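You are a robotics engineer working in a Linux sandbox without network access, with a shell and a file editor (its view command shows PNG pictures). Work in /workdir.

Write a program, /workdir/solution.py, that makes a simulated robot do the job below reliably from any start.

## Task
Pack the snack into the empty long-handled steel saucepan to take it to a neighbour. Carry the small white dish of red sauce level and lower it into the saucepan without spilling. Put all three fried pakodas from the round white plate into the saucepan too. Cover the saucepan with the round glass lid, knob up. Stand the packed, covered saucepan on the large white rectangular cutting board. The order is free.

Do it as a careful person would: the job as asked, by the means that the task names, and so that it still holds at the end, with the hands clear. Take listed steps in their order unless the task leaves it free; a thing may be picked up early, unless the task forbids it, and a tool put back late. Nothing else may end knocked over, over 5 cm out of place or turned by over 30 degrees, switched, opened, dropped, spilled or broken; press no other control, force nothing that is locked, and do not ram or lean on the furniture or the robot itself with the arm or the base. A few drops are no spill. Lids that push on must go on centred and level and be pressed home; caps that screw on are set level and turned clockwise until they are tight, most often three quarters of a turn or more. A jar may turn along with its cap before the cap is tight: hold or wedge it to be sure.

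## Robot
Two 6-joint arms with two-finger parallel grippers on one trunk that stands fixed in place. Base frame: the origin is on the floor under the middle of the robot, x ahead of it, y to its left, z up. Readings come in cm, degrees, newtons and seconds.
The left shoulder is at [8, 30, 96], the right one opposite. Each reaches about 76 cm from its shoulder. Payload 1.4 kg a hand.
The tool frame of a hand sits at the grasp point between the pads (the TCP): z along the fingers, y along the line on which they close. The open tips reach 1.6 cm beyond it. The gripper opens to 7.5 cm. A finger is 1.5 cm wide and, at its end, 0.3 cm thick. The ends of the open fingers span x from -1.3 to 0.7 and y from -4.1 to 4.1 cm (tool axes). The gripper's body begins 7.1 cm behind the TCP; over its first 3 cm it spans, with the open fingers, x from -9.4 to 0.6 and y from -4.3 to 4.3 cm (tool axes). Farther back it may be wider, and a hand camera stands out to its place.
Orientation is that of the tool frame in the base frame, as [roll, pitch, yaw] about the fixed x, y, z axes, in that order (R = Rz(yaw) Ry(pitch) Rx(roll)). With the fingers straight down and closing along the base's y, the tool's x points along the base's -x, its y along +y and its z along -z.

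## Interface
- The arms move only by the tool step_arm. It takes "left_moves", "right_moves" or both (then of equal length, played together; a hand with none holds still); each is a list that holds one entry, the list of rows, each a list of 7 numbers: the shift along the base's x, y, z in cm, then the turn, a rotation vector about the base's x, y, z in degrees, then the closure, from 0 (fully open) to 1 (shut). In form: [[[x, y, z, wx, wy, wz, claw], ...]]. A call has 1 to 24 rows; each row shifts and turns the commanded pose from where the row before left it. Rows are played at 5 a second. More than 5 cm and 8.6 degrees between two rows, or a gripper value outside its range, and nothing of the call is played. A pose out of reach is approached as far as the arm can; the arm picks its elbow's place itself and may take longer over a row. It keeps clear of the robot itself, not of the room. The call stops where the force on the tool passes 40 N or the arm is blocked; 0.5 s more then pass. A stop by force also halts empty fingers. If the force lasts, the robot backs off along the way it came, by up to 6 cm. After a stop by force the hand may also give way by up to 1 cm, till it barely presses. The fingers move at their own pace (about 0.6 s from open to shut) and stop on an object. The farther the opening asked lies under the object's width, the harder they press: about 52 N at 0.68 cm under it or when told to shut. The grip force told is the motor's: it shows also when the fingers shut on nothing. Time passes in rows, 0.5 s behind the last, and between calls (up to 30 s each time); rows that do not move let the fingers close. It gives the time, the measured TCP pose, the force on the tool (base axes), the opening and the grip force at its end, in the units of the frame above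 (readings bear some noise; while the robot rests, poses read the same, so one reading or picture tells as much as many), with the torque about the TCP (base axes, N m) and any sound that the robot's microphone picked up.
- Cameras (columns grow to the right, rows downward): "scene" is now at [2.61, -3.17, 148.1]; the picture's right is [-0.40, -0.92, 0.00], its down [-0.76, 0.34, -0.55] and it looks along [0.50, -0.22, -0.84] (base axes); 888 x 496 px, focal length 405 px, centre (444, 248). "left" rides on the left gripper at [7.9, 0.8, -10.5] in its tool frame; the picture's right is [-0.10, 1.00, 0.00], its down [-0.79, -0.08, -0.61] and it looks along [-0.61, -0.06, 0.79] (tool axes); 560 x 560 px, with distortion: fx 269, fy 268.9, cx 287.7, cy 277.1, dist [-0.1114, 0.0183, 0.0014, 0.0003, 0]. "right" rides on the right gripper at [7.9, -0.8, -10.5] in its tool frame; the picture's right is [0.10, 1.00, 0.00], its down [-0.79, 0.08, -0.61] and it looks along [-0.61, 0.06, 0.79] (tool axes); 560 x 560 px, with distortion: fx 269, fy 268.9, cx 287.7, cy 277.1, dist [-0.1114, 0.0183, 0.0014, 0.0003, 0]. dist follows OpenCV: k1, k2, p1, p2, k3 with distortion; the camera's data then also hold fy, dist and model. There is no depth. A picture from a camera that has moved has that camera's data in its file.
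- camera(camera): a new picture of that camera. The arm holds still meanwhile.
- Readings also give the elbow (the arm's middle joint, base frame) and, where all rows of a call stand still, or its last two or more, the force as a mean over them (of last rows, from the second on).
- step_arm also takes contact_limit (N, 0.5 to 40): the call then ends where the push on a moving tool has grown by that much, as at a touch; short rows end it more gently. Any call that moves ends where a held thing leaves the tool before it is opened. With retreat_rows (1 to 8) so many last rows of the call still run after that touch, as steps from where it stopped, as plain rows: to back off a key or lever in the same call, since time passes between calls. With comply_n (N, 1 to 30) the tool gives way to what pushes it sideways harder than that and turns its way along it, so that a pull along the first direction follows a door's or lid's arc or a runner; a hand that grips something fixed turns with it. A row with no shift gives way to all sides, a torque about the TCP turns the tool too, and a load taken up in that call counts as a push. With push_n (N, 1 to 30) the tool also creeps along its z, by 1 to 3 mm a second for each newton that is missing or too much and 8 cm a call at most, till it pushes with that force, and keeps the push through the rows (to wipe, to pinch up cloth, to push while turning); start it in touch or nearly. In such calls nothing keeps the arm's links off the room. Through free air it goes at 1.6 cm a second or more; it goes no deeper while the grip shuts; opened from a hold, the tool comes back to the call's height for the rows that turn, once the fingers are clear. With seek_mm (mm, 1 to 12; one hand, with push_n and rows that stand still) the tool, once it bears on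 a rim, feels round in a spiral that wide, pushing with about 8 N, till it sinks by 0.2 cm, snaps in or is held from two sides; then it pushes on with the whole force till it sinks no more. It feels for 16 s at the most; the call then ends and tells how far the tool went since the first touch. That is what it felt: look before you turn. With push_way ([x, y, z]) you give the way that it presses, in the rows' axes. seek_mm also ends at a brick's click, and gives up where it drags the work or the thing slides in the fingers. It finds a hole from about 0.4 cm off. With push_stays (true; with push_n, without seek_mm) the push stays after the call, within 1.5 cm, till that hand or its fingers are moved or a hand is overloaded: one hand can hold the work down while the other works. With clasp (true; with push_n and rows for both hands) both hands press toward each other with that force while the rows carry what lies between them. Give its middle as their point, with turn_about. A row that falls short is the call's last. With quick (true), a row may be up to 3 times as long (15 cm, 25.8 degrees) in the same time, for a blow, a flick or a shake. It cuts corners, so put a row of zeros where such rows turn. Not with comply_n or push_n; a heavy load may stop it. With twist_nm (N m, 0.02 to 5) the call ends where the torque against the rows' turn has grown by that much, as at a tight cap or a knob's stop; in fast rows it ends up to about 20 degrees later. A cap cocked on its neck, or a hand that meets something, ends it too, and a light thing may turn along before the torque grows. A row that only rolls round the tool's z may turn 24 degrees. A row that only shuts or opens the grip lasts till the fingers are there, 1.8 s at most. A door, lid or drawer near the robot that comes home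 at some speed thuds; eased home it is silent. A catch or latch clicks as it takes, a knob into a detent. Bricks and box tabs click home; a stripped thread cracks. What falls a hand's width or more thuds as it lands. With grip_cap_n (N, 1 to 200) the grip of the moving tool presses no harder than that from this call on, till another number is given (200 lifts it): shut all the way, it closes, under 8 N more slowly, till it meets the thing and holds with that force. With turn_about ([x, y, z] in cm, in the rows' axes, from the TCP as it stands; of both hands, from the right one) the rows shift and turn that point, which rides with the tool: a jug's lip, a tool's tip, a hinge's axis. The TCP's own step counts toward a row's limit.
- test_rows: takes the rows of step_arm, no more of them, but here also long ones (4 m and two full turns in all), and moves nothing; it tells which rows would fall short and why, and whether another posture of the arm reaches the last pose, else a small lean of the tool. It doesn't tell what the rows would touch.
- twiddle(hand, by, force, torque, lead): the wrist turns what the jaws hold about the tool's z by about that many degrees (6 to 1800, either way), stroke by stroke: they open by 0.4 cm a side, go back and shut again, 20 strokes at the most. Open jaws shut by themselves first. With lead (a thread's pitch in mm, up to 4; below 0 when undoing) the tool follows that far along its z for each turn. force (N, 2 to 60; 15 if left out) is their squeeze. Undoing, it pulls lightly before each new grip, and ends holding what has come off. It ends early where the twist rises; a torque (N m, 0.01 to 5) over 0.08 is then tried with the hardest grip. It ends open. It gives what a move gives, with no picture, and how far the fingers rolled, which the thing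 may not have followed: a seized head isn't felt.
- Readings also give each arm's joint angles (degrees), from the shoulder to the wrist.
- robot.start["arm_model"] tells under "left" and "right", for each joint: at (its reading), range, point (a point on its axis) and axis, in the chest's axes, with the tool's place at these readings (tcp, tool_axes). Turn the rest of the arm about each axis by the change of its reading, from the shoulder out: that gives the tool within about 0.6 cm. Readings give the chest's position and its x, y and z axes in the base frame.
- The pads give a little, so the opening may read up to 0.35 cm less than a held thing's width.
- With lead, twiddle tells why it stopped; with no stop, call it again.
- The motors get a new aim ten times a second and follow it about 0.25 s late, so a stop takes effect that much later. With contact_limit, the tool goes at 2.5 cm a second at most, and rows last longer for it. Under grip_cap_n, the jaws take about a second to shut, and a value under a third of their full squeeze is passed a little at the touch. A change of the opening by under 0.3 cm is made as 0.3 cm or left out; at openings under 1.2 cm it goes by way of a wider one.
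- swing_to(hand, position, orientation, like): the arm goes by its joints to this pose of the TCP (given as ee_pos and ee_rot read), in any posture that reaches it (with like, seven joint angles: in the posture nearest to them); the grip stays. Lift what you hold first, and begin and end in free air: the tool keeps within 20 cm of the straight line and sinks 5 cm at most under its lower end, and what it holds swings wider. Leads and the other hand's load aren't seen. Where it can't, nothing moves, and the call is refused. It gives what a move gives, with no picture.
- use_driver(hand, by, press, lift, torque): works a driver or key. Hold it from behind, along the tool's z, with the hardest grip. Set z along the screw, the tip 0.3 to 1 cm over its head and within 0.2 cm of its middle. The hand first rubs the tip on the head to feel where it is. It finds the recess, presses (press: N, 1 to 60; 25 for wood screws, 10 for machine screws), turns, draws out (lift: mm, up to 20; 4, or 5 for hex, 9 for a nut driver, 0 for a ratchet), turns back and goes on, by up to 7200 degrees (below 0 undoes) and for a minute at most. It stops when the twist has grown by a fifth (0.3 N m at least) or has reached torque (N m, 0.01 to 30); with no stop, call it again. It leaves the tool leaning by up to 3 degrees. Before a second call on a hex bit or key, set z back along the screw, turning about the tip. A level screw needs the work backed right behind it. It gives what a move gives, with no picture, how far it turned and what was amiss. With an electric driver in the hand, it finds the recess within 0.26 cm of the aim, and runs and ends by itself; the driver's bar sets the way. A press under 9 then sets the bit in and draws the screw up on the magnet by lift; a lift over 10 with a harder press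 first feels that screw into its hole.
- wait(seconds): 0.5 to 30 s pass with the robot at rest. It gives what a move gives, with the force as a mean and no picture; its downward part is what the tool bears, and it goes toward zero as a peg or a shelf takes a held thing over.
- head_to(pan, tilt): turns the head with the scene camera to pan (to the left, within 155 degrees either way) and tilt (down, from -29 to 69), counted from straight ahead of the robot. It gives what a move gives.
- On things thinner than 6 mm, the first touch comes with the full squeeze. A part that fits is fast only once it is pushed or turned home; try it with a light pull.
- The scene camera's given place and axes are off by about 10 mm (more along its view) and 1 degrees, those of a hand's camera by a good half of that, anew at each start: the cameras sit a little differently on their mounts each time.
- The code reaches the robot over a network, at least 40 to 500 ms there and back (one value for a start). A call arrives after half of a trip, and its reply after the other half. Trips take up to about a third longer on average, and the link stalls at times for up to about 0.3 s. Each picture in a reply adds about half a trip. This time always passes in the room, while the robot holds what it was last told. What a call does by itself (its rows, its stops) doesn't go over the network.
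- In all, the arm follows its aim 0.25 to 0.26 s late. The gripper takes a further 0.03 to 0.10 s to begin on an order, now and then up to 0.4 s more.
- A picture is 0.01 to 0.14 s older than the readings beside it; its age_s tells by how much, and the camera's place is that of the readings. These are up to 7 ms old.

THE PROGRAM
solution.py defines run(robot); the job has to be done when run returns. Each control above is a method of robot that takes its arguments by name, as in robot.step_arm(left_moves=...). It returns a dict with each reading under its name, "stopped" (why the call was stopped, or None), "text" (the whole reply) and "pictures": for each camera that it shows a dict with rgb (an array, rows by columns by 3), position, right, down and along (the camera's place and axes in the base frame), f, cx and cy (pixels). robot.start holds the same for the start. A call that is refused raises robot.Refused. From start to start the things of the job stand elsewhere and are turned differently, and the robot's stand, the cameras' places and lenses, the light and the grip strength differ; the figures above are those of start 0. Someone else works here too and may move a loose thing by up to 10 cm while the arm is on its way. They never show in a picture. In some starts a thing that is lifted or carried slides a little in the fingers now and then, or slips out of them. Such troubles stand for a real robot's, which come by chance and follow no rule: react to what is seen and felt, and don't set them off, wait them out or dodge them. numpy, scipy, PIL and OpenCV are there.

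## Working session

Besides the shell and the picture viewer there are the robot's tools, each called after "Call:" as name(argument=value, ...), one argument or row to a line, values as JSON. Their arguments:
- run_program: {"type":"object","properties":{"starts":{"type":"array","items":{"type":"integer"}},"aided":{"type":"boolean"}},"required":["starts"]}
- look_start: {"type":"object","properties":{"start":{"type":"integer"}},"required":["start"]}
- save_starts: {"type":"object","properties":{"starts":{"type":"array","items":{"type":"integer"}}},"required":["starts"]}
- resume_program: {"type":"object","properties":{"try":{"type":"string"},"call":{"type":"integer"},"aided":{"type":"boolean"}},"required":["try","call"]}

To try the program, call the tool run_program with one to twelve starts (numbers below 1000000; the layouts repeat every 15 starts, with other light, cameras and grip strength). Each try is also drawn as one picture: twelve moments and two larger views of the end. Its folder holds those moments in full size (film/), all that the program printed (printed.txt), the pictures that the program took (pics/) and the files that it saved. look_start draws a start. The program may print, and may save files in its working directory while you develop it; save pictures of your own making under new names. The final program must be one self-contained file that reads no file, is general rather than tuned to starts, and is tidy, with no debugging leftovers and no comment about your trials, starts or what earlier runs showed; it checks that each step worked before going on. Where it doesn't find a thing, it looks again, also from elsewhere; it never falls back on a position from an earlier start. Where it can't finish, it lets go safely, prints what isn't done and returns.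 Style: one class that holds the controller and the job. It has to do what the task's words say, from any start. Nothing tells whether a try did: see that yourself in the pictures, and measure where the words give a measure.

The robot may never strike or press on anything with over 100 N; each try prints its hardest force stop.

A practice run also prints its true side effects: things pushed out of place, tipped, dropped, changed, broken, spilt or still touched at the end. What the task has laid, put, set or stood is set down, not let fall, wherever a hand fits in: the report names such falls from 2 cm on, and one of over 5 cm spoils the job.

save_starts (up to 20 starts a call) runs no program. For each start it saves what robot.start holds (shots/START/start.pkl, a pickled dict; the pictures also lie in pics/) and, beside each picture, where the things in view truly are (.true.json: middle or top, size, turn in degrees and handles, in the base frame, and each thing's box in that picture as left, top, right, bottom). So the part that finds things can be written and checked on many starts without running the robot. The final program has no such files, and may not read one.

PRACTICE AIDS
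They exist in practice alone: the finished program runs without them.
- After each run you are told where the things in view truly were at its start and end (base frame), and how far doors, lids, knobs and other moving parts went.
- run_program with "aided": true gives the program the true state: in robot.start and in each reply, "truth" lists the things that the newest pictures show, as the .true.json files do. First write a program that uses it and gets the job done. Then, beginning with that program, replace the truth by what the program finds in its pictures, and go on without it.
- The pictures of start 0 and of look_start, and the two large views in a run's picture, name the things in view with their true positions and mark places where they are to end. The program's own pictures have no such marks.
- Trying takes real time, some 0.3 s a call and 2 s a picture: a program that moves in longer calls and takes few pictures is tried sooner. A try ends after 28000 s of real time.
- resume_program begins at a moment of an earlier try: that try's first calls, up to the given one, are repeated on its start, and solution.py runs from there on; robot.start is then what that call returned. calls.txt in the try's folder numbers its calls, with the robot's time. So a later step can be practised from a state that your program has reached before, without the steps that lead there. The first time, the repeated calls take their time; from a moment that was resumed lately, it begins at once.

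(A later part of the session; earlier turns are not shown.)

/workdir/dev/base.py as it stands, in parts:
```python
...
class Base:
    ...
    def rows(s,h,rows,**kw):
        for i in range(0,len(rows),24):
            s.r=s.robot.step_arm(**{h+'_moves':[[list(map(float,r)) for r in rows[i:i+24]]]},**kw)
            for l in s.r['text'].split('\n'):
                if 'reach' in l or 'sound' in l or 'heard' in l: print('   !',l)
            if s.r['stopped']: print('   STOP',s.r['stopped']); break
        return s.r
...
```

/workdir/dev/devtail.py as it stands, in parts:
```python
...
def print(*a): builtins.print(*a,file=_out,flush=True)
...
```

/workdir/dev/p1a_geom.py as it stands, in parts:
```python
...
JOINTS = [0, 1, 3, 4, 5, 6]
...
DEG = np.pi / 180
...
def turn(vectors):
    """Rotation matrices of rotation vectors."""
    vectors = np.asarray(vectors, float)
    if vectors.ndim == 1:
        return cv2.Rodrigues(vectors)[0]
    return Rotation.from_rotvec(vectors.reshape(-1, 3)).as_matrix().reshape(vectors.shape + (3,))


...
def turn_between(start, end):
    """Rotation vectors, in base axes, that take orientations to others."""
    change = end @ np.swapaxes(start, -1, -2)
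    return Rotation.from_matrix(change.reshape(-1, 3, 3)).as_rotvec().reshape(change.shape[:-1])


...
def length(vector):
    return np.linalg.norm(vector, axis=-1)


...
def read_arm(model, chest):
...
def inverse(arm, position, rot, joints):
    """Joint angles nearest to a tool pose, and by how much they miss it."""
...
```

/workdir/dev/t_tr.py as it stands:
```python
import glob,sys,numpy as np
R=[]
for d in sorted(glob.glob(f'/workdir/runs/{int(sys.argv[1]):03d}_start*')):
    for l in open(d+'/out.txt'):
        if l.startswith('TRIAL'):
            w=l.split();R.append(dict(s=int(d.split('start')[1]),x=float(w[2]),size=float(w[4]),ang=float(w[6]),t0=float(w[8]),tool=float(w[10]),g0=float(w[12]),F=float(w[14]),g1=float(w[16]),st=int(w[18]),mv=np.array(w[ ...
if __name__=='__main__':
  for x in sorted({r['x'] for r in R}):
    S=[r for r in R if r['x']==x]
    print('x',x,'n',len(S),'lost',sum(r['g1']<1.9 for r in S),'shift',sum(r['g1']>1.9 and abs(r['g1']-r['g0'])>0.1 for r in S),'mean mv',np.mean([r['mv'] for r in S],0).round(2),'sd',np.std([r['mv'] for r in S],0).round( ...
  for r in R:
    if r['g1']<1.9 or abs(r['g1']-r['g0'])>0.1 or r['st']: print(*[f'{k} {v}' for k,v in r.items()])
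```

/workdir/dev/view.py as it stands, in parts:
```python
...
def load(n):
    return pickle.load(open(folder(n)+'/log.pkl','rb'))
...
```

```bash
cd /workdir/dev; cat > t_bl2.py <<'E'
import sys,pickle,glob,re,numpy as np
exec(open('p1a_geom.py').read())
np.set_printoptions(precision=1,suppress=True,linewidth=200)
h='right'
for d in sorted(glob.glob('/workdir/runs/014_start*')+glob.glob('/workdir/runs/021_start*')):
    D=pickle.load(open(d+'/log.pkl','rb'))
    S=D['start'];arm=read_arm(S['arm_model'][h],np.array(S['chest position']))
    def rp(r): return np.array(r[h+'_ee_pos'],float),Rotation.from_euler('xyz',r[h+'_ee_rot'],degrees=True).as_matrix()
    aim=rp(D['start']);last=aim;rows=[];lq=arm.at
    for m in D['moves']:
        r=m['read'];kw=m['kw']
        q=np.array(r[h+'_joint angles'])[JOINTS]*DEG
        if h+'_moves' in kw:
            R=np.array(kw[h+'_moves'][0])
            for row in R: aim=aim[0]+row[:3],turn(row[3:6]*DEG)@aim[1]
            if r['stopped'] and 'blocked' in r['stopped']:
                print('   B',m['call'],'err if still',(inverse(arm,*aim,lq)[0]-lq)/DEG,'rot',round(length(turn_between(last[1],aim[1]))/DEG,1),'after',(inverse(arm,*aim,q)[0]-q)/DEG)
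            elif length(aim[0]-rp(r)[0])>2.5:
                rows.append(np.r_[np.abs(inverse(arm,*aim,q)[0]-q)/DEG,length(aim[0]-rp(r)[0]),length(turn_between(rp(r)[1],aim[1]))/DEG])
        last=rp(r);lq=q
        if r['stopped']: aim=rp(r)
    if rows: print(d[14:],np.max(rows,axis=0))
E
python3 t_bl2.py
```

```text
014_start0 [ 1.3  5.6  2.2  9.4  4.5  3.6  7.6 16.1]
014_start16 [ 0.4  4.3  4.   7.9  4.5  3.5  8.2 16.3]
014_start18 [ 1.1  4.5  3.9 11.6  4.6  3.7 10.6 19.3]
014_start19 [ 0.4  4.2  2.7  9.6  5.3  4.2  8.  15.6]
   B 167 err if still [-0.2 -3.5 -0.2 -8.7  1.3 -9.8] rot 17.0 after [ -0.1  -4.4  -2.4 -12.1   3.   -5.8]
014_start2 [ 5.5  4.4  9.5  7.   4.8  3.9  8.  13.4]
014_start21 [ 0.5  5.2  2.7  8.8  4.7  4.   8.4 15. ]
   B 203 err if still [ 0.2 -4.7 -3.1 -6.8  4.5 -3.8] rot 15.4 after [  0.2  -5.7  -2.7 -11.5   6.5  -6.6]
014_start22 [ 5.1  4.7 10.2  7.1  7.7  5.2  9.1 14.3]
014_start24 [ 1.6  3.8  5.   6.7  4.1  4.   8.4 16.2]
014_start25 [ 1.   3.5  6.8  7.6  3.6  4.1  8.4 15.1]
   B 50 err if still [ -0.2  -0.1   4.5 -14.5  -0.6   1.2] rot 10.7 after [-0.3 -1.5 -2.6 -6.7 -0.4  2.3]
   B 175 err if still [-0.  -4.1 -4.2 -6.7  2.7 -4.2] rot 16.2 after [-0.  -4.2 -3.4 -9.5  4.4 -5.9]
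   B 181 err if still [-0.9 -5.7  1.3 -5.9  1.3 -2.7] rot 10.9 after [-1.  -6.6  0.6 -7.7  2.4 -3.2]
014_start26 [ 3.9  5.   6.1  5.5  4.8  3.3  6.6 11.3]
014_start28 [0.3 2.4 2.7 3.5 4.3 3.2 5.3 8.7]
014_start29 [0.3 3.2 2.1 4.6 4.8 3.4 4.9 9.2]
021_start18 [ 0.3  3.5  3.6  6.3  4.1  3.5  7.  13.3]
   B 48 err if still [ -1.5  -1.8   6.  -15.6  -2.5   2. ] rot 12.5 after [-0.4 -2.3 -1.2 -9.2 -0.3  2.9]
   B 244 err if still [ 1.5 -4.2 -2.6 -8.1  6.3 -5.3] rot 16.9 after [  1.4  -4.7  -1.6 -10.3   7.5  -7.3]
   B 245 err if still [-0.1 -2.4 -0.  -5.2  2.2 -2.6] rot 8.5 after [-0.1 -2.4 -1.2 -3.7  2.2 -1.5]
   B 247 err if still [-0.2 -4.  -0.7 -9.8  2.4 -4.6] rot 15.7 after [-0.2 -4.  -1.8 -8.3  3.5 -3.6]
   B 249 err if still [-0.1 -3.8 -2.6 -6.7  3.5 -2.3] rot 13.9 after [-0.3 -4.2 -2.3 -7.5  3.6 -2.6]
   B 270 err if still [ 0.7 -3.3 -2.3 -8.4  3.3 -3.8] rot 14.5 after [ 0.6 -4.  -1.9 -8.4  5.  -5.5]
   B 271 err if still [-0.1 -2.3  0.4 -4.8  3.2 -2.4] rot 7.7 after [-0.1 -2.4 -0.8 -4.4  3.  -2.2]
   B 273 err if still [ 0.  -4.5 -1.4 -7.5  4.6 -3.1] rot 14.2 after [-0.1 -4.5 -2.  -6.9  5.4 -3.1]
   B 275 err if still [ 0.1 -4.2 -2.4 -6.3  4.8 -2.8] rot 13.8 after [-0.  -4.5 -2.5 -6.1  4.5 -3.9]
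   B 298 err if still [ 0.5 -3.2 -3.  -3.2  2.2 -3.3] rot 9.9 after [ 0.4 -3.5 -1.7 -6.1  3.6 -4.6]
   B 305 err if still [-2.5 -7.9  4.6 -6.2  0.4 -2. ] rot 9.7 after [-0.9 -7.5  1.2 -9.4  2.7 -3.9]
021_start26 [ 3.6  4.8  7.   6.2  5.3  4.4  6.4 12. ]
021_start28 [ 0.6  3.4  3.3  7.7  4.3  3.5  7.  13.9]
021_start29 [14.3 40.  58.   5.8 32.4 22.6 23.  23. ]
021_start30 [ 0.6  3.3  3.8  7.1  4.4  2.9  6.5 13.8]
021_start31 [ 0.2  4.5  2.9  8.   4.2  3.5  8.3 16.4]
021_start32 [ 0.3  4.4  4.3  8.3  4.2  4.4  8.2 14.8]
021_start34 [ 0.5  3.   2.3  8.9  5.4  3.7  7.1 13.9]
021_start35 [ 0.4  3.5  4.9  6.7  4.   4.2  7.9 14.2]
021_start36 [ 0.4  3.   3.3  8.4  5.   3.7  7.4 14. ]
021_start38 [ 0.4  3.4  4.8  7.4  4.7  4.   7.7 13.9]
021_start42 [ 0.4  4.9  3.1  7.7  4.4  3.3  8.1 16.2]
```

```bash
cd /workdir/dev; cat e11.py; python3 t_tr.py 22 | cut -c1-170 | head -70
```

```text
def main(b):
    rng=np.random.default_rng(int(abs(b.reading['left_ee_pos'][0])*1000))
    b.prepare();b.survey();h='left'
    for roll in (-60,60): b.look_at(h,'plate',roll=roll*DEG)
    b.see_loose(b.look_at(h,'plate'))
    grip=GRIPS['pakoda']
    for k in range(24):
        try:
            if k%8==0: b.loose=b.loose[1:]+b.loose[:1]
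            PAKODA_IN_HAND[0]=(0.03,-0.45,-0.85)[k%3]
            b.claw[h]=1-grip.gap/7.5
            G=b.grasps(h,'pakoda');i=(G.scores+rng.gumbel(size=len(G.scores))*0.5-3*np.arccos(-G.rots[:,2,2])).argmax()
            p,R=G.positions[i],G.rots[i]
            b.travel(h,p+3.5*UP,R);b.move(h,p+3.5*UP,R,within=0.45)
            was=b.loose[0];place=b.find(b.picture(h),'pakoda')
            if place is None or flat(place-was)>1.5:
                b.see_loose(b.look_at(h,'plate'));continue
            p=p+place-was
            b.move(h,p,R,pace=0.9,within=0.25)
            c0,t0=b.true('pakoda',place);b.set_gap(h,0,3);g0=b.gap(h);f0=b.reading[h+'_grasp_force'];c1,t1=b.true('pakoda',c0)
            up=[np.r_[0,0,0.6,0,0,0]]*4;shake=[np.r_[s,0,0,0,0,0] for s in (1,-1,-1,1,1,-1,-1,1)]+[np.zeros(6)]*4
            st=b.play({h:up+shake});g1=b.gap(h);c2,t2=b.true('pakoda',c1);pic=len(b.spy.log);b.picture(h)
            print(f"TRIAL x {PAKODA_IN_HAND[0]} size {t0['size'][0]} ang {wrap(2*(bearing(R[:,1])-t0['yaw']*DEG))/2/DEG:.0f} t0 {t0['tilt']} tool {np.arccos(-R[2,2])/DEG:.0f} g0 {g0:.2f} F {f0} g1 {g1:.2f} st {int(bool(st))} moved {' '.join(f'{x:.2f}' for x in (c1-c0)@R)} dyaw {t1['yaw']-t0['yaw']:.0f} tilt {t1['tilt']} {t2['tilt']} pic {pic}")
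            b.move(h,p+0.15*UP,R,pace=0.9,within=0.5);b.set_gap(h,max(g1+1,4));b.move(h,p+3.5*UP,R,within=1)
            b.loose[0]=at_height(place+b.true('pakoda',c2)[0]-c0,place[2])
        except Setback as e:
            print('Setback',e);b.see_loose(b.look_at(h,'plate'))
x -0.85 n 48 lost 26 shift 5 mean mv [-0.89 -0.   -0.01] sd [1.05 0.43 0.27] F max 40.7 tool 10.625
x -0.45 n 45 lost 7 shift 7 mean mv [-0.03  0.03 -0.12] sd [0.56 0.32 0.25] F max 40.2 tool 10.0
x 0.03 n 48 lost 7 shift 5 mean mv [ 0.24  0.03 -0.21] sd [0.65 0.45 0.3 ] F max 41.4 tool 13.5
s 0 x -0.45 size 3.7 ang -77.0 t0 0.0 tool 4.0 g0 2.76 F 4.7 g1 0.0 st 1 mv [-0.22 -0.02 -0.2 ] dyaw 5.0 t1 12.0 t2 0.0 pic 15
s 0 x -0.85 size 3.7 ang 12.0 t0 0.0 tool 4.0 g0 0.0 F 40.4 g1 0.0 st 0 mv [-2.26  0.29  0.11] dyaw -33.0 t1 0.0 t2 0.0 pic 17
s 0 x -0.85 size 3.7 ang -1.0 t0 0.0 tool 4.0 g0 0.02 F 0.1 g1 0.02 st 0 mv [-2.19  0.37  0.13] dyaw -37.0 t1 0.0 t2 0.0 pic 23
s 0 x -0.85 size 3.6 ang -44.0 t0 0.0 tool 16.0 g0 0.0 F 0.1 g1 0.0 st 0 mv [-1.71  0.07  0.47] dyaw 30.0 t1 0.0 t2 0.0 pic 29
s 0 x -0.85 size 3.6 ang 73.0 t0 0.0 tool 16.0 g0 0.0 F 5.2 g1 0.0 st 0 mv [-1.32  0.18  0.12] dyaw -18.0 t1 1.0 t2 0.0 pic 35
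s 0 x -0.45 size 3.6 ang -11.0 t0 0.0 tool 22.0 g0 0.0 F 40.2 g1 0.0 st 0 mv [-1.24  0.44  0.5 ] dyaw -9.0 t1 0.0 t2 0.0 pic 39
s 0 x -0.85 size 3.6 ang 78.0 t0 0.0 tool 10.0 g0 0.0 F 0.1 g1 0.0 st 0 mv [-2.    0.2  -0.03] dyaw -17.0 t1 0.0 t2 0.0 pic 41
s 0 x 0.03 size 3.6 ang 63.0 t0 7.0 tool 28.0 g0 3.07 F 5.7 g1 2.88 st 0 mv [ 0.14 -0.09 -0.3 ] dyaw -5.0 t1 2.0 t2 8.0 pic 43
s 0 x -0.85 size 3.8 ang 44.0 t0 0.0 tool 4.0 g0 0.0 F 0.0 g1 0.0 st 0 mv [-1.35 -0.16  0.08] dyaw -12.0 t1 0.0 t2 0.0 pic 47
s 0 x -0.45 size 3.8 ang 79.0 t0 0.0 tool 4.0 g0 0.0 F 30.6 g1 0.0 st 0 mv [-1.73 -0.26 -0.  ] dyaw 2.0 t1 0.0 t2 0.0 pic 51
s 0 x -0.85 size 3.8 ang 19.0 t0 0.0 tool 10.0 g0 0.0 F 10.7 g1 0.0 st 0 mv [-2.37  0.04  0.42] dyaw 0.0 t1 0.0 t2 0.0 pic 53
s 0 x -0.85 size 3.8 ang -77.0 t0 0.0 tool 4.0 g0 0.05 F 0.0 g1 0.05 st 0 mv [-1.46 -0.4   0.01] dyaw 24.0 t1 0.0 t2 0.0 pic 59
s 1 x -0.45 size 3.8 ang -31.0 t0 0.0 tool 10.0 g0 3.53 F 2.3 g1 3.2 st 0 mv [ 0.05 -0.09 -0.02] dyaw 1.0 t1 0.0 t2 1.0 pic 21
s 1 x -0.85 size 3.6 ang 53.0 t0 0.0 tool 10.0 g0 0.0 F 0.1 g1 0.0 st 0 mv [-1.97  0.14 -0.04] dyaw -49.0 t1 0.0 t2 0.0 pic 29
s 1 x -0.85 size 3.6 ang 73.0 t0 0.0 tool 22.0 g0 3.04 F 5.1 g1 2.79 st 1 mv [ 0.06 -0.12 -0.03] dyaw 354.0 t1 1.0 t2 8.0 pic 41
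s 1 x -0.45 size 3.7 ang 11.0 t0 0.0 tool 10.0 g0 3.19 F 7.1 g1 2.5 st 0 mv [ 0.23 -0.37 -0.04] dyaw -32.0 t1 7.0 t2 60.0 pic 51
s 1 x -0.85 size 3.7 ang -81.0 t0 108.0 tool 4.0 g0 0.0 F 16.9 g1 0.0 st 0 mv [ 1.74  1.09 -0.29] dyaw -59.0 t1 95.0 t2 96.0 pic 53
s 1 x 0.03 size 3.7 ang -36.0 t0 119.0 tool 4.0 g0 2.0 F 6.0 g1 0.0 st 1 mv [ 0.85  0.27 -0.82] dyaw 42.0 t1 93.0 t2 91.0 pic 55
s 12 x -0.45 size 3.8 ang 66.0 t0 0.0 tool 4.0 g0 3.13 F 6.5 g1 2.71 st 0 mv [ 0.34 -0.21  0.01] dyaw -1.0 t1 1.0 t2 25.0 pic 15
s 12 x 0.03 size 3.8 ang -77.0 t0 0.0 tool 10.0 g0 3.34 F 2.8 g1 2.68 st 1 mv [0. 0. 0.] dyaw 0.0 t1 1.0 t2 34.0 pic 19
s 12 x -0.85 size 3.6 ang 69.0 t0 0.0 tool 10.0 g0 0.0 F 0.5 g1 0.0 st 0 mv [-2.39  0.34  0.01] dyaw -6.0 t1 0.0 t2 0.0 pic 29
s 12 x -0.85 size 3.6 ang 86.0 t0 0.0 tool 16.0 g0 0.0 F 2.5 g1 0.0 st 0 mv [-1.51 -1.56  0.52] dyaw 9.0 t1 3.0 t2 0.0 pic 35
s 12 x 0.03 size 3.6 ang 56.0 t0 0.0 tool 16.0 g0 0.0 F 0.0 g1 0.0 st 0 mv [ 2.41 -1.45 -1.05] dyaw 34.0 t1 62.0 t2 68.0 pic 37
s 12 x -0.45 size 3.6 ang -39.0 t0 72.0 tool 22.0 g0 0.0 F 17.5 g1 0.0 st 0 mv [ 2.19 -0.43 -0.89] dyaw 117.0 t1 100.0 t2 113.0 pic 39
s 12 x 0.03 size 3.6 ang 54.0 t0 114.0 tool 16.0 g0 0.0 F 10.4 g1 0.0 st 0 mv [ 2.37 -0.53 -1.21] dyaw -5.0 t1 86.0 t2 53.0 pic 43
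s 12 x -0.85 size 3.7 ang -53.0 t0 0.0 tool 28.0 g0 2.76 F 5.1 g1 0.0 st 1 mv [0.8  0.75 0.13] dyaw 83.0 t1 3.0 t2 0.0 pic 47
s 12 x 0.03 size 3.6 ang 37.0 t0 0.0 tool 16.0 g0 4.85 F 2.6 g1 3.05 st 0 mv [0. 0. 0.] dyaw -1.0 t1 0.0 t2 7.0 pic 49
s 12 x -0.45 size 3.6 ang 49.0 t0 0.0 tool 16.0 g0 3.9 F 1.7 g1 3.04 st 0 mv [-0.11 -0.19  0.03] dyaw 0.0 t1 0.0 t2 0.0 pic 51
s 12 x -0.85 size 3.6 ang 18.0 t0 0.0 tool 10.0 g0 0.0 F 2.4 g1 0.0 st 0 mv [-1.99 -0.25 -0.02] dyaw 4.0 t1 0.0 t2 0.0 pic 53
s 12 x -0.85 size 3.6 ang -61.0 t0 0.0 tool 28.0 g0 0.0 F 0.1 g1 0.0 st 0 mv [-1.58 -0.03  0.63] dyaw 6.0 t1 0.0 t2 0.0 pic 59
s 4 x -0.85 size 3.7 ang -78.0 t0 0.0 tool 22.0 g0 0.0 F 0.0 g1 0.0 st 0 mv [-2.59  0.26  0.29] dyaw -8.0 t1 0.0 t2 0.0 pic 19
s 4 x -0.85 size 3.7 ang -21.0 t0 0.0 tool 10.0 g0 3.25 F 4.8 g1 1.97 st 1 mv [-0.22  0.08 -0.07] dyaw 18.0 t1 4.0 t2 0.0 pic 25
s 4 x -0.85 size 3.6 ang -69.0 t0 0.0 tool 10.0 g0 0.06 F 0.0 g1 0.06 st 0 mv [-2.24 -0.68  0.33] dyaw -15.0 t1 0.0 t2 0.0 pic 37
s 4 x 0.03 size 3.6 ang -46.0 t0 0.0 tool 16.0 g0 3.07 F 1.8 g1 2.81 st 0 mv [0. 0. 0.] dyaw -1.0 t1 1.0 t2 4.0 pic 39
s 4 x -0.85 size 3.8 ang 55.0 t0 0.0 tool 4.0 g0 2.99 F 2.1 g1 0.49 st 1 mv [-0.52 -0.35 -0.12] dyaw -28.0 t1 7.0 t2 0.0 pic 49
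s 4 x 0.03 size 3.8 ang -2.0 t0 6.0 tool 16.0 g0 0.0 F 41.4 g1 0.0 st 0 mv [ 2.2   0.95 -0.94] dyaw -23.0 t1 10.0 t2 11.0 pic 51
s 4 x -0.85 size 3.8 ang -18.0 t0 12.0 tool 4.0 g0 0.0 F 40.7 g1 0.0 st 0 mv [-2.29 -0.05 -0.08] dyaw 40.0 t1 0.0 t2 0.0 pic 55
s 5 x -0.85 size 3.7 ang 73.0 t0 0.0 tool 4.0 g0 2.72 F 2.3 g1 2.61 st 0 mv [ 0.45  0.69 -0.56] dyaw -9.0 t1 39.0 t2 37.0 pic 17
s 5 x 0.03 size 3.7 ang -13.0 t0 0.0 tool 10.0 g0 4.25 F 2.2 g1 3.29 st 0 mv [-0.06 -0.4   0.01] dyaw -1.0 t1 0.0 t2 20.0 pic 19
s 5 x -0.45 size 3.7 ang -19.0 t0 0.0 tool 4.0 g0 4.21 F 1.5 g1 3.31 st 0 mv [-0.06 -0.51  0.  ] dyaw 1.0 t1 0.0 t2 24.0 pic 21
s 5 x -0.85 size 3.7 ang -22.0 t0 0.0 tool 4.0 g0 4.48 F 2.1 g1 3.35 st 0 mv [-0.03 -0.2   0.  ] dyaw 0.0 t1 0.0 t2 12.0 pic 23
s 5 x -0.45 size 3.7 ang 6.0 t0 1.0 tool 4.0 g0 3.65 F 2.5 g1 2.84 st 1 mv [ 0.09  0.21 -0.01] dyaw 0.0 t1 0.0 t2 20.0 pic 27
s 5 x -0.85 size 3.6 ang 72.0 t0 0.0 tool 10.0 g0 3.02 F 5.5 g1 2.86 st 0 mv [0. 0. 0.] dyaw 0.0 t1 1.0 t2 24.0 pic 29
s 5 x -0.45 size 3.8 ang 66.0 t0 0.0 tool 4.0 g0 3.1 F 6.0 g1 2.74 st 0 mv [ 0.72 -0.14 -0.  ] dyaw 0.0 t1 1.0 t2 25.0 pic 45
s 5 x 0.03 size 3.8 ang -10.0 t0 7.0 tool 10.0 g0 0.95 F 3.0 g1 0.0 st 0 mv [ 1.72 -0.05 -0.61] dyaw -46.0 t1 11.0 t2 10.0 pic 49
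s 7 x 0.03 size 3.7 ang -33.0 t0 0.0 tool 10.0 g0 3.35 F 3.9 g1 1.48 st 1 mv [0. 0. 0.] dyaw 5.0 t1 2.0 t2 0.0 pic 13
s 7 x -0.85 size 3.7 ang 76.0 t0 0.0 tool 4.0 g0 0.08 F 0.1 g1 0.08 st 0 mv [-3.12 -0.82 -0.02] dyaw -72.0 t1 0.0 t2 0.0 pic 23
s 7 x -0.45 size 3.7 ang -48.0 t0 0.0 tool 10.0 g0 3.2 F 1.6 g1 1.83 st 1 mv [-0.2  -0.01  0.03] dyaw 5.0 t1 2.0 t2 0.0 pic 27
s 7 x -0.85 size 3.6 ang 4.0 t0 0.0 tool 16.0 g0 0.0 F 0.0 g1 0.0 st 0 mv [-1.42 -0.39  0.42] dyaw 45.0 t1 0.0 t2 0.0 pic 29
s 7 x -0.85 size 3.6 ang 30.0 t0 15.0 tool 16.0 g0 0.0 F 9.6 g1 0.0 st 0 mv [-1.59  0.13  0.15] dyaw -69.0 t1 14.0 t2 14.0 pic 35
s 7 x -0.85 size 3.6 ang 75.0 t0 17.0 tool 16.0 g0 0.0 F 0.1 g1 0.0 st 0 mv [-1.75  0.02  0.02] dyaw -37.0 t1 14.0 t2 14.0 pic 41
s 7 x -0.45 size 3.8 ang 73.0 t0 0.0 tool 4.0 g0 2.54 F 7.2 g1 1.09 st 1 mv [-0.88 -0.26 -0.41] dyaw -26.0 t1 41.0 t2 0.0 pic 45
s 7 x -0.85 size 3.8 ang -19.0 t0 0.0 tool 16.0 g0 0.0 F 7.7 g1 0.0 st 0 mv [-0.44  0.3   0.11] dyaw 350.0 t1 1.0 t2 0.0 pic 47
s 7 x 0.03 size 3.8 ang 4.0 t0 0.0 tool 10.0 g0 3.16 F 6.6 g1 1.44 st 1 mv [-0.32 -0.28  0.04] dyaw -20.0 t1 1.0 t2 0.0 pic 49
s 7 x -0.45 size 3.8 ang 14.0 t0 0.0 tool 4.0 g0 3.35 F 1.9 g1 0.0 st 1 mv [-0.12 -0.08 -0.09] dyaw -4.0 t1 6.0 t2 0.0 pic 51
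s 7 x -0.85 size 3.8 ang 20.0 t0 0.0 tool 4.0 g0 0.0 F 10.6 g1 0.0 st 0 mv [-1.47  0.37  0.04] dyaw -26.0 t1 0.0 t2 0.0 pic 53
s 7 x -0.85 size 3.8 ang 62.0 t0 0.0 tool 4.0 g0 0.08 F 0.1 g1 0.08 st 0 mv [-1.07  0.67  0.06] dyaw 18.0 t1 0.0 t2 0.0 pic 59
```

```bash
cd /workdir/dev; cat t_nar2.py; python3 t_nar2.py | tail -30; python3 - <<'E'
import pickle
for s in (18,26,30):
    D=pickle.load(open(f'/workdir/runs/021_start{s}/log.pkl','rb'))
    print([ (t['size'],t['yaw'],t['foot_top_z']) for t in D['start']['truth'] if t['name']=='pakoda'])
E
```

```text
from off import *
S=pickle.load(open('nar.pkl','rb'))
def shape(pl,p,eye,c=1.1,op=0):
    m=((pl.image>BATTER)&pl.seen&(flat(pl.points-p)<2.5)).astype(np.uint8)
    m=cv2.morphologyEx(m,cv2.MORPH_CLOSE,cv2.getStructuringElement(cv2.MORPH_ELLIPSE,(11,11)))
    if op: m=cv2.morphologyEx(m,cv2.MORPH_OPEN,cv2.getStructuringElement(cv2.MORPH_ELLIPSE,(op,op)))
    u=(eye-p)[:2]/(eye-p)[2]
    return 4*np.cov(pl.points[m>0][:,:2].T)-c*c*np.outer(u,u),u
for c,op in ((1.25,0),(1.1,0),(0.95,0),(1.1,15)):
  print('c',c,op)
  for tag in ('look_at','check_place'):
    for size in (3.7,3.8,3.6):
        o=[];sl=[];ax=[]
        for n,i,tg,p,eye,pl,t in S:
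            if tg!=tag or t['size'][0]!=size or t['tilt']>3: continue
            A,u=shape(pl,p,eye,c,op);w,V=np.linalg.eigh(A)
            o.append((np.degrees(bearing(V[:,0]))-t['yaw'])%180);sl.append(flat(u));ax.append(2*np.sqrt(np.abs(w)))
        print('  ',tag,size,len(o),'pct',np.percentile(o,[0,10,50,90,100]).round(),'slope',np.percentile(sl,[10,90]),'axes',np.median(ax,0))
c 1.25 0
   look_at 3.7 27 pct [ 81.  84.  90.  99. 154.] slope [0.45 0.68] axes [3.27 3.75]
   look_at 3.8 29 pct [ 11.  45.  62. 152. 178.] slope [0.42 0.72] axes [3.52 3.69]
   look_at 3.6 27 pct [ 23.  77. 106. 121. 126.] slope [0.39 0.99] axes [3.19 3.45]
   check_place 3.7 27 pct [ 87.  89.  92.  95. 140.] slope [0.63 0.85] axes [3.3  3.75]
   check_place 3.8 28 pct [  9.  27.  55. 144. 174.] slope [0.55 0.81] axes [3.51 3.72]
   check_place 3.6 27 pct [  3.  14.  94. 164. 176.] slope [0.54 1.18] axes [3.28 3.47]
c 1.1 0
   look_at 3.7 27 pct [ 79.  86.  94. 102. 154.] slope [0.45 0.68] axes [3.31 3.79]
   look_at 3.8 29 pct [  0.  19.  55. 163. 170.] slope [0.42 0.72] axes [3.54 3.73]
   look_at 3.6 27 pct [  0.  89. 123. 154. 176.] slope [0.39 0.99] axes [3.22 3.57]
   check_place 3.7 27 pct [ 93.  95.  98. 102. 150.] slope [0.63 0.85] axes [3.35 3.82]
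   check_place 3.8 28 pct [  5.  18.  46. 119. 179.] slope [0.55 0.81] axes [3.52 3.79]
   check_place 3.6 27 pct [  5.  64. 110. 173. 177.] slope [0.54 1.18] axes [3.28 3.62]
c 0.95 0
   look_at 3.7 27 pct [ 76.  88.  98. 105. 153.] slope [0.45 0.68] axes [3.34 3.82]
   look_at 3.8 29 pct [  2.  17.  53. 169. 177.] slope [0.42 0.72] axes [3.55 3.77]
   look_at 3.6 27 pct [  7.  92. 130. 172. 177.] slope [0.39 0.99] axes [3.24 3.68]
   check_place 3.7 27 pct [ 95.  98. 102. 108. 155.] slope [0.63 0.85] axes [3.38 3.88]
   check_place 3.8 28 pct [  3.  16.  41.  77. 172.] slope [0.55 0.81] axes [3.52 3.86]
   check_place 3.6 27 pct [  1.  53. 113. 170. 174.] slope [0.54 1.18] axes [3.28 3.66]
c 1.1 15
   look_at 3.7 27 pct [ 80.  86.  94. 107. 154.] slope [0.45 0.68] axes [3.28 3.78]
   look_at 3.8 29 pct [ 17.  43.  63. 157. 179.] slope [0.42 0.72] axes [3.52 3.71]
   look_at 3.6 27 pct [  2.  89. 119. 152. 176.] slope [0.39 0.99] axes [3.21 3.53]
   check_place 3.7 27 pct [ 92.  93.  97. 102. 149.] slope [0.63 0.85] axes [3.33 3.81]
   check_place 3.8 28 pct [  6.  25.  51. 115. 174.] slope [0.55 0.81] axes [3.49 3.74]
   check_place 3.6 27 pct [  6.  69. 110. 175. 178.] slope [0.54 1.18] axes [3.28 3.57]
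[([3.7, 3.2, 2.5], -90.0, [87.6, 90.1]), ([3.8, 3.3, 2.3], -90.0, [87.6, 90.0]), ([3.6, 3.1, 2.5], -90.0, [87.6, 90.1])]
[([3.7, 3.2, 2.5], -90.0, [87.6, 90.1]), ([3.8, 3.3, 2.3], -90.0, [87.6, 90.0]), ([3.6, 3.1, 2.5], -90.0, [87.6, 90.1])]
[([3.7, 3.2, 2.5], -90.0, [87.6, 90.1]), ([3.8, 3.3, 2.3], -90.0, [87.6, 90.0]), ([3.6, 3.1, 2.5], -90.0, [87.6, 90.1])]
```

```bash
cd /workdir/dev; cat > t_cr.py <<'E'
import sys,pickle,glob,numpy as np
for d in sorted(sum([glob.glob(f'/workdir/runs/{int(r):03d}_start*') for r in sys.argv[1:]],[])):
    D=pickle.load(open(d+'/log.pkl','rb'));cur=None
    for m in D['moves']:
        kw=m['kw'];r=m['read']
        if 'left_moves' not in kw: continue
        claw=kw['left_moves'][0][-1][6]
        if kw.get('grip_cap_n')==3 and cur is None: cur=[];t0=r['time_s'];z0=r['left_ee_pos'][2];c0=m['call']
        if cur is not None:
            if claw<1 or (r['left_finger_gap']<1.5):
                lost=claw==1
                print(d[14:],c0,'LOST' if lost else 'ok  ',' '.join(cur),(f"-> {r['left_finger_gap']}@{r['left_ee_pos'][2]-z0:.0f}" if lost else ''));cur=None
                continue
            cur.append(f"{r['left_finger_gap']:.2f}"+('c' if kw.get('grip_cap_n') else f"@{r['left_ee_pos'][2]-z0:.0f}")+('S' if r['stopped'] else ''))
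E
python3 t_cr.py 21 | cut -c1-200
```

```text
021_start18 63 ok   3.31c 3.31c 3.31@2 3.31@11 3.31@11 3.31@3 3.31@3 3.31@1 3.31@1 3.31@1 
021_start18 89 ok   3.35c 3.35c 3.35@1 3.35@2 3.35@12 3.35@11 3.35@2 3.35@3 3.35@1 3.35@0 3.35@0 3.34@1 3.34@0 3.34@0 3.34@0 
021_start18 118 ok   3.41c 3.41c 3.41@1 3.41@3 3.41@10 3.41@11 3.41@4 3.41@3 3.41@1 3.41@1 3.41@1 3.41@1 3.41@1 3.41@1 3.41@1 3.41@1 
021_start26 62 ok   3.15c 3.15c 3.15@2 3.15@11 3.15@10 3.15@11 3.15@3 3.15@3 3.15@1 3.15@1 
021_start26 84 ok   2.73c 2.73c 2.73@2 2.73@2 2.73@11 2.73@11 2.73@3 2.73@2 2.73@0 
021_start26 104 ok   3.09c 3.09c 3.09@2 3.09@10 3.09@11 3.09@3 3.09@3 3.09@1 3.09@0 3.09@0 3.09@0 3.09@0 3.09@0 
021_start28 65 ok   3.38c 3.38c 3.38@2 3.38@12 3.38@11 3.38@3 3.38@3 3.38@1 3.38@1 
021_start28 86 ok   2.76c 2.71c 2.71@2 2.71@11 2.71@11 2.71@3 2.71@0 2.71@0 2.71@0 2.71@0 
021_start28 107 ok   3.45c 3.45c 3.45@2 3.45@10 3.45@11 3.45@4 3.45@4 3.45@3 3.45@1 3.45@1 
021_start29 61 LOST 2.99c 2.99c 2.99@2 2.99@2 2.99@12 2.99@11 -> 1.4@3
021_start29 80 ok   3.22c 3.22c 3.22@2 3.22@12 3.22@11 3.22@3 3.22@3 3.22@4 3.22@2 3.22@2 3.22@1 
021_start29 102 ok   3.04c 3.04c 3.04@3 3.04@11 3.04@11 3.04@4 3.04@3 3.04@1 3.04@1 3.04@1 3.04@1 
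021_start30 61 ok   2.76c 2.76c 2.76@2 2.76@2 2.76@12 2.76@11 2.76@2 2.76@3 2.76@1 2.76@1 2.76@1 
021_start30 86 ok   3.33c 3.33c 3.33@2 3.33@11 3.33@11 3.33@2 3.33@3 3.11@1 3.15@1 3.11@1 3.15@1 
021_start30 108 LOST 3.43c 3.43c 3.43@2 3.43@12 2.34@11S -> 0.0@11
021_start31 61 ok   3.35c 3.35c 3.35@2 3.35@2 3.35@11 3.35@10 3.35@2 3.35@2 3.35@3 3.35@1 3.35@1 
021_start31 83 LOST 3.53c 3.53c -> 0.29@2
021_start31 98 ok   2.68c 2.68c 2.68@2 2.68@11 2.68@11 2.68@10 2.68@2 2.68@-0 2.68@-0 2.68@-0 2.68@-0 2.68@-0 
021_start31 122 LOST  -> 0.0@0
021_start31 123 LOST  -> 0.0@0
021_start31 140 ok   3.04c 3.04c 3.04@1 3.04@2 3.04@12 3.04@11 3.04@2 3.04@2 3.04@1 3.04@0 3.04@0 3.04@0 3.04@0 3.04@0 3.04@0 
021_start32 45 ok   3.39c 3.39c 3.39@2 3.39@2 3.39@11 3.39@11 3.39@2 3.39@2 3.39@3 3.39@1 3.39@1 3.39@1 3.39@0 
021_start32 85 ok   2.70c 2.70c 2.70@2 2.70@12 2.70@11 2.70@2 2.70@2 2.70@0 2.70@0 2.70@0 2.70@0 2.70@0 2.70@0 2.70@0 
021_start32 110 ok   3.41c 3.41c 3.41@2 3.41@11 3.41@11 3.41@3 3.41@3 3.41@1 3.41@1 3.41@1 3.41@1 3.41@1 3.41@0 
021_start34 63 ok   2.71c 2.71c 2.71@2 2.71@11 2.71@11 2.71@2 2.71@3 2.71@1 2.71@1 
021_start34 85 ok   3.28c 3.28c 3.28@2 3.28@11 3.28@11 3.28@2 3.28@3 3.28@1 3.28@0 
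021_start34 105 LOST  -> 0.0@0
021_start34 106 LOST  -> 0.0@0
021_start34 120 ok   3.07c 3.07c 3.07@1 3.07@3 3.07@12 3.07@11 3.07@3 3.07@0 3.04@0 3.04@0 3.04@0 
021_start35 62 ok   3.36c 3.36c 3.36@1 3.36@2 3.36@11 3.36@11 3.36@2 3.36@2 3.36@3 3.36@1 3.36@0 
021_start35 85 LOST 3.14c 3.14c 3.14@2 -> 0.0@7
021_start35 100 ok   2.66c 2.66c 2.66@2 2.66@3 2.66@11 2.66@10 2.66@3 2.66@2 2.66@2 2.66@2 2.66@2 2.66@2 2.66@1 2.66@0 2.66@-0 2.66@-0 2.66@-0 2.66@-0 2.66@-0 
021_start35 137 ok   3.42c 3.42c 3.42@0 3.42@2 3.42@2 3.42@11 3.42@11 3.42@11 3.42@2 3.42@2 3.42@2 3.42@1 3.42@1 3.39@0 3.39@0 3.39@0 3.39@0 3.39@0 
021_start36 61 ok   3.36c 3.36c 2.94@1S 2.62c 2.62c 2.62@2 2.62@12 2.62@11 2.62@1 2.62@2 2.66@1 2.62@1 2.62@1 2.62@0 
021_start36 92 LOST 4.29c 4.29c 3.30@1 -> 0.0@2
021_start36 111 ok   2.72c 2.72c 2.72@2 2.72@2 2.72@12 2.72@11 2.72@9 2.72@10 2.72@4 2.72@2 2.72@0 2.72@-0 2.72@-0 2.72@-0 2.72@-0 
021_start36 139 ok   3.14c 3.14c 3.14@2 3.14@2 3.14@11 3.14@11 3.14@3 3.14@1 3.14@1 3.10@1 3.10@1 3.10@1 3.10@1 
021_start38 62 LOST 3.36c 3.36c 3.36@2 -> 0.59@11
021_start38 79 ok   3.59c 3.59c 3.59@2 3.59@2 3.59@12 3.59@11 3.59@2 3.59@2 3.59@3 3.59@1 3.59@0 
021_start38 102 LOST 2.50c 2.50c -> 0.0@2
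021_start38 118 ok   3.22c 3.22c 3.23@2 3.23@3 3.23@11 3.23@11 3.23@3 3.23@2 3.23@2 3.23@3 3.23@1 3.23@1 3.22@0 3.22@0 3.22@0 3.22@0 3.22@0 
021_start38 146 LOST  -> 0.08@0
021_start38 147 LOST  -> 0.08@0
021_start38 162 ok   3.36c 3.36c 3.36@2 3.36@11 3.36@11 3.36@3 3.36@3 3.36@1 3.36@1 3.35@1 3.35@1 3.35@1 
021_start42 66 LOST 3.28c 3.28c 3.28@2 1.87@11S -> 0.0@15
021_start42 88 ok   3.46c 3.46c 3.09@0 3.09@1 3.09@3 3.09@12 3.09@11 3.09@2 3.09@3 3.09@3 3.09@2 3.09@1 
021_start42 111 ok   2.81c 2.81c 2.81@2 2.81@11 2.81@11 2.81@4 2.81@3 2.81@1 
```

```bash
cd /workdir/dev; cat > t_cr2.py <<'E'
import sys,pickle,glob,numpy as np
exec(open('p1a_geom.py').read())
np.set_printoptions(precision=1,suppress=True,linewidth=200)
h='left'
for d in sorted(sum([glob.glob(f'/workdir/runs/{int(r):03d}_start*') for r in sys.argv[1:]],[])):
    D=pickle.load(open(d+'/log.pkl','rb'));cur=None
    for m in D['moves']:
        kw=m['kw'];r=m['read']
        if 'left_moves' not in kw: continue
        claw=kw['left_moves'][0][-1][6]
        p,R=np.array(r[h+'_ee_pos'],float),Rotation.from_euler('xyz',r[h+'_ee_rot'],degrees=True).as_matrix()
        if kw.get('grip_cap_n')==3 and cur is None: cur=[];t0=r['time_s'];z0=p[2];c0=m['call'];ref=None;g0=r['left_finger_gap']
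        if cur is not None:
            if claw<1 or (r['left_finger_gap']<1.5):
                lost=claw==1
                if len(cur)>2: print(d[14:],c0,'LOST' if lost else 'ok  ',g0,' '.join(cur[1:7]))
                cur=None;continue
            T=[t for t in r.get('truth') or [] if t['name']=='pakoda'];s=''
            if T:
                t=min(T,key=lambda t:length(np.array(t['centre'])-p));q=(np.array(t['centre'])-p)@R
                if ref is None or len(cur)<2: ref=q
                s=f"({q[0]-ref[0]:.1f},{q[2]-ref[2]:.1f},t{t['tilt']})"
            cur.append(f"{r['left_grasp_force']:.1f}@{p[2]-z0:.0f}{s}")
E
python3 t_cr2.py 21 | cut -c1-200
```

```text
021_start18 63 ok   3.31 5.9@0(0.0,0.0,t0) 5.3@2(-0.1,0.1,t1) 5.1@11(-0.1,0.4,t33) 5.1@11(-0.0,0.4,t34) 5.1@3(0.0,0.4,t33) 5.2@3(0.0,0.4,t33)
021_start18 89 ok   3.35 4.0@0(0.0,0.0,t0) 3.7@1(0.1,0.0,t0) 4.0@2(0.2,0.1,t1) 3.2@12(0.2,0.1,t19) 4.0@11(0.2,0.1,t18) 4.0@2(0.1,0.2,t17)
021_start18 118 ok   3.41 4.6@0(0.0,0.0,t0) 4.9@1(0.1,0.1,t1) 5.1@3(-0.0,0.0,t1) 5.0@10(0.0,0.2,t24) 4.6@11(0.1,0.2,t25) 5.4@4(-0.0,0.2,t25)
021_start26 62 ok   3.15 6.9@0(0.0,0.0,t18) 7.1@2(-0.0,0.1,t18) 6.6@11(-0.1,0.3,t7) 7.2@10(-0.1,0.3,t6) 6.2@11(-0.0,0.4,t6) 6.4@3(-0.1,0.3,t6)
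021_start26 84 ok   2.73 3.3@0(0.0,0.0,t25) 3.2@2(0.1,0.1,t24) 3.2@2(0.1,0.1,t24) 3.0@11(-0.2,0.2,t33) 3.4@11(-0.2,0.3,t33) 3.2@3(-0.0,0.1,t33)
021_start26 104 ok   3.09 4.0@0(0.0,0.0,t0) 3.2@2(0.1,0.1,t0) 3.7@10(0.1,0.2,t23) 3.8@11(0.2,0.2,t24) 3.5@3(0.0,0.1,t24) 3.8@3(0.1,0.1,t24)
021_start28 65 ok   3.38 3.2@0(0.0,0.0,t1) 3.7@2(-0.0,0.0,t1) 2.9@12(0.2,0.2,t21) 3.4@11(0.2,0.2,t21) 3.5@3(0.2,0.2,t22) 3.1@3(0.2,0.2,t22)
021_start28 86 ok   2.76 6.4@0(0.0,0.0,t28) 6.5@2(-0.1,0.2,t27) 6.7@11(-0.2,0.2,t36) 6.5@11(-0.3,0.3,t36) 6.3@3(-0.4,0.4,t35) 6.3@0(-0.5,0.4,t36)
021_start28 107 ok   3.45 4.5@0(0.0,0.0,t0) 4.3@2(-0.0,0.0,t1) 4.0@10(-0.3,0.4,t27) 4.6@11(-0.3,0.4,t28) 4.2@4(-0.4,0.4,t28) 4.1@4(-0.5,0.4,t28)
021_start29 61 LOST 2.99 4.9@0(0.0,0.0,t0) 5.5@2(-0.1,0.1,t1) 4.8@2(-0.1,0.0,t1) 5.1@12(0.7,0.6,t25) 5.1@11(0.6,0.6,t25)
021_start29 80 ok   3.22 6.9@0(0.0,0.0,t10) 6.9@2(-0.0,0.1,t10) 7.2@12(1.0,0.8,t16) 6.7@11(0.9,0.8,t16) 6.8@3(0.9,0.9,t16) 6.4@3(0.9,0.9,t16)
021_start29 102 ok   3.04 5.7@0(0.0,0.0,t0) 5.9@3(0.0,0.0,t1) 5.5@11(0.7,0.4,t16) 6.8@11(0.7,0.5,t16) 5.6@4(0.6,0.4,t17) 6.1@3(0.7,0.4,t16)
021_start30 61 ok   2.76 2.9@0(0.0,0.0,t24) 2.6@2(-0.1,0.0,t23) 2.8@2(-0.0,0.1,t23) 2.7@12(0.3,0.3,t43) 2.7@11(0.3,0.3,t43) 2.4@2(0.3,0.3,t43)
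021_start30 86 ok   3.33 3.9@-0(0.0,0.0,t4) 3.1@2(0.0,-0.0,t8) 3.6@11(0.5,0.2,t15) 3.1@11(0.5,0.1,t14) 2.6@2(0.4,0.1,t11) 3.0@3(0.5,0.1,t12)
021_start30 108 LOST 3.43 4.8@0(0.0,0.0,t0) 4.3@2(0.0,0.0,t0) 4.5@12(0.1,-0.0,t20) 0.0@11(0.5,9.5,t72)
021_start31 61 ok   3.35 3.4@0(0.0,0.0,t0) 3.7@2(0.0,0.0,t1) 3.6@2(0.0,0.1,t1) 3.2@11(-0.3,-0.5,t29) 3.5@10(-0.3,-0.5,t29) 3.8@2(-0.2,-0.5,t29)
021_start31 98 ok   2.68 5.2@-0(0.0,0.0,t33) 5.8@2(0.0,0.1,t33) 5.7@11(-0.8,0.2,t40) 6.1@11(-1.6,-0.2,t20) 5.7@10(-1.6,-0.2,t19) 6.0@2(-1.4,-0.2,t20)
021_start31 140 ok   3.04 4.2@0(0.0,0.0,t0) 3.5@1(0.0,0.1,t1) 3.7@2(-0.0,0.1,t1) 3.6@12(-0.6,-0.1,t25) 3.5@11(-0.6,-0.0,t25) 3.3@2(-0.5,0.0,t23)
021_start32 45 ok   3.39 2.0@0(0.0,0.0,t0) 2.9@2(-0.1,0.1,t2) 2.8@2(0.0,0.1,t1) 2.5@11(-0.2,0.0,t20) 2.4@11(-0.2,-0.0,t20) 2.0@2(-0.2,0.0,t20)
021_start32 85 ok   2.7 6.8@0(0.0,0.0,t27) 6.6@2(-0.0,0.0,t26) 5.9@12(-0.1,-0.1,t42) 6.3@11(-0.2,-0.1,t42) 6.4@2(-0.2,-0.1,t41) 6.2@2(-0.2,-0.0,t42)
021_start32 110 ok   3.41 5.0@0(0.0,0.0,t0) 5.4@2(-0.0,0.1,t1) 5.7@11(-0.1,0.0,t25) 4.9@11(-0.1,0.0,t25) 5.1@3(-0.2,0.1,t24) 5.5@3(-0.4,0.1,t25)
021_start34 63 ok   2.71 5.2@0(0.0,0.0,t21) 5.5@2(0.0,0.0,t20) 5.2@11(-0.0,-0.0,t42) 5.7@11(-0.0,0.0,t42) 5.4@2(-0.0,0.1,t42) 5.4@3(0.0,0.0,t42)
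021_start34 85 ok   3.28 3.9@0(0.0,0.0,t10) 4.0@2(-0.0,0.0,t9) 4.1@11(0.1,0.2,t24) 3.9@11(-0.0,0.2,t23) 3.3@2(0.0,0.3,t22) 3.7@3(0.1,0.2,t23)
021_start34 120 ok   3.07 2.8@0(0.0,0.0,t1) 2.5@1(0.1,0.0,t1) 3.5@3(0.0,0.0,t1) 2.8@12(0.1,0.1,t10) 3.0@11(0.1,0.1,t9) 2.5@3(0.0,0.2,t9)
021_start35 62 ok   3.36 3.2@0(0.0,0.0,t0) 3.5@1(0.0,0.1,t2) 3.1@2(-0.1,0.1,t1) 3.0@11(-0.2,0.0,t22) 3.0@11(-0.3,-0.0,t22) 3.1@2(-0.2,0.1,t22)
021_start35 85 LOST 3.14 6.2@-0(0.0,0.0,t0) 6.3@2(0.1,0.0,t1)
021_start35 100 ok   2.66 7.5@0(0.0,0.0,t29) 6.3@2(0.0,0.0,t28) 6.2@3(-0.1,-0.0,t29) 6.6@11(0.2,-0.1,t44) 6.8@10(0.2,-0.2,t43) 6.7@3(0.3,0.1,t45)
021_start35 137 ok   3.42 4.7@0(0.0,0.0,t0) 4.4@0(0.1,0.2,t2) 4.6@2(0.1,0.1,t1) 4.9@2(0.1,0.1,t1) 4.8@11(0.3,-0.1,t23) 4.7@11(0.4,-0.1,t25)
021_start36 61 ok   3.36 2.9@0(0.0,0.0,t0) 1.3@1(0.3,1.0,t9) 6.8@1(0.4,0.8,t20) 6.7@1(0.4,0.8,t20) 6.7@2(0.3,0.8,t20) 6.3@12(0.2,0.6,t42)
021_start36 92 LOST 4.29 1.7@0(0.0,0.0,t0) 3.2@1(0.1,0.7,t5)
021_start36 111 ok   2.72 3.2@0(0.0,0.0,t26) 3.2@2(-0.1,0.1,t24) 2.9@2(0.1,0.1,t25) 3.7@12(-0.3,-0.2,t26) 3.8@11(-0.5,-0.3,t12) 3.4@9(-0.6,-0.2,t13)
021_start36 139 ok   3.14 5.0@0(0.0,0.0,t0) 5.1@2(-0.1,0.1,t1) 5.5@2(-0.1,0.1,t1) 5.2@11(-0.3,0.2,t25) 5.1@11(-0.4,0.3,t25) 4.8@3(-0.4,0.3,t25)
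021_start38 62 LOST 3.36 2.9@-0(0.0,0.0,t0) 2.9@2(0.0,0.1,t0)
021_start38 79 ok   3.59 4.4@0(0.0,0.0,t1) 4.5@2(0.1,-0.0,t2) 4.1@2(0.0,0.1,t2) 4.2@12(-0.1,0.1,t9) 4.5@11(-0.1,0.2,t10) 4.6@2(-0.1,0.1,t11)
021_start38 118 ok   3.22 6.8@-0(0.0,0.0,t143) 6.6@2(-0.0,0.0,t143) 6.8@3(0.0,0.1,t143) 6.5@11(-0.1,0.3,t138) 7.4@11(-0.1,0.3,t139) 6.9@3(-0.2,0.4,t139)
021_start38 162 ok   3.36 6.6@0(0.0,0.0,t1) 6.9@2(-0.1,0.0,t1) 6.7@11(-0.5,0.3,t23) 7.3@11(-0.5,0.2,t24) 7.2@3(-0.6,0.3,t24) 7.3@3(-0.6,0.3,t24)
021_start42 66 LOST 3.28 6.2@0(0.0,0.0,t2) 5.6@2(-0.0,0.1,t4) 0.1@11(2.0,12.0,t160)
021_start42 88 ok   3.46 3.2@0(0.0,0.0,t4) 7.5@0(0.2,-0.4,t34) 6.8@1(0.3,-0.4,t36) 7.7@3(0.4,-0.5,t38) 7.6@12(0.2,-0.7,t39) 6.8@11(0.2,-0.6,t38)
021_start42 111 ok   2.81 7.4@0(0.0,0.0,t0) 7.3@2(0.0,0.0,t1) 7.4@11(-0.1,0.1,t30) 6.8@11(-0.1,0.1,t30) 7.3@4(-0.2,0.0,t31) 7.4@3(-0.2,-0.0,t30)
```

```bash
cd /workdir/dev; cat t_tr.py | head -30; python3 - <<'E'
import pickle,numpy as np,glob,re
rows=[]
for d in sorted(glob.glob('/workdir/runs/022_start*')):
    for l in open(d+'/out.txt'):
        if l.startswith('TRIAL'):
            w=l.split();g=lambda k:float(w[w.index(k)+1])
            rows.append((g('size'),g('ang'),g('g0'),g('g1'),g('x'),g('t0'),g('st'),float(w[w.index('tilt')+1]),g('tool')))
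for s in (3.7,3.8,3.6):
    print(s)
    print('  '.join(f"{r[1]%180:.0f}:{r[2]:.2f}"+('' if abs(r[3]-r[2])<0.05 else f'>{r[3]:.1f}')+('' if r[4]==-0.45 else '+') for r in sorted(rows,key=lambda r:r[1]%180) if r[0]==s and r[4]>-0.5 and r[5]<20))
E
```

```text
import glob,sys,numpy as np
R=[]
for d in sorted(glob.glob(f'/workdir/runs/{int(sys.argv[1]):03d}_start*')):
    for l in open(d+'/out.txt'):
        if l.startswith('TRIAL'):
            w=l.split();R.append(dict(s=int(d.split('start')[1]),x=float(w[2]),size=float(w[4]),ang=float(w[6]),t0=float(w[8]),tool=float(w[10]),g0=float(w[12]),F=float(w[14]),g1=float(w[16]),st=int(w[18]),mv=np.array(w[20:23],float),dyaw=float(w[24]),t1=float(w[26]),t2=float(w[27]),pic=int(w[29])))
if __name__=='__main__':
  for x in sorted({r['x'] for r in R}):
    S=[r for r in R if r['x']==x]
    print('x',x,'n',len(S),'lost',sum(r['g1']<1.9 for r in S),'shift',sum(r['g1']>1.9 and abs(r['g1']-r['g0'])>0.1 for r in S),'mean mv',np.mean([r['mv'] for r in S],0).round(2),'sd',np.std([r['mv'] for r in S],0).round(2),'F max',max(r['F'] for r in S),'tool',np.mean([r['tool'] for r in S]))
  for r in R:
    if r['g1']<1.9 or abs(r['g1']-r['g0'])>0.1 or r['st']: print(*[f'{k} {v}' for k,v in r.items()])
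3.7
6:3.65>2.8  11:3.19>2.5  14:2.54+  80:2.65  96:3.00  100:2.58  101:2.75+  102:2.65  103:2.76>0.0  110:2.70  113:2.74+  132:3.20>1.8  133:3.35+  139:3.36  141:3.36  145:3.36+  146:3.38+  147:3.35>1.5+  148:3.39+  148:3.37+  153:3.31  153:3.39+  161:4.21>3.3  163:3.35+  167:4.25>3.3+  177:3.31+
3.8
4:3.16>1.4+  14:3.35>0.0  35:3.40+  37:3.37  37:3.28+  38:3.39  54:3.11  57:3.12  58:3.14+  66:3.13>2.7  66:3.10>2.7  69:2.75  73:2.54>1.1  77:2.65  79:0.00  79:2.74+  79:2.74  86:2.72  87:2.66+  98:2.76+  102:2.71  103:3.34>2.7+  104:2.68+  111:3.24+  112:2.79+  133:2.81  138:2.73+  149:3.53>3.2  170:0.95>0.0+  177:3.60  178:0.00+
3.6
7:3.46  28:3.01+  29:3.08+  37:4.85>3.0+  40:3.04+  49:3.90>3.0  56:0.00+  63:3.07>2.9+  70:3.08  78:2.84+  78:2.93+  79:2.83+  97:2.81+  97:2.77  98:2.78+  98:2.78  100:2.81+  101:2.72+  110:2.73  112:2.86  112:2.78  114:2.84  121:2.84  128:2.87+  129:2.81+  130:2.84+  131:2.84  134:2.83+  134:3.07>2.8+  147:2.68+  169:0.00  176:3.44
```

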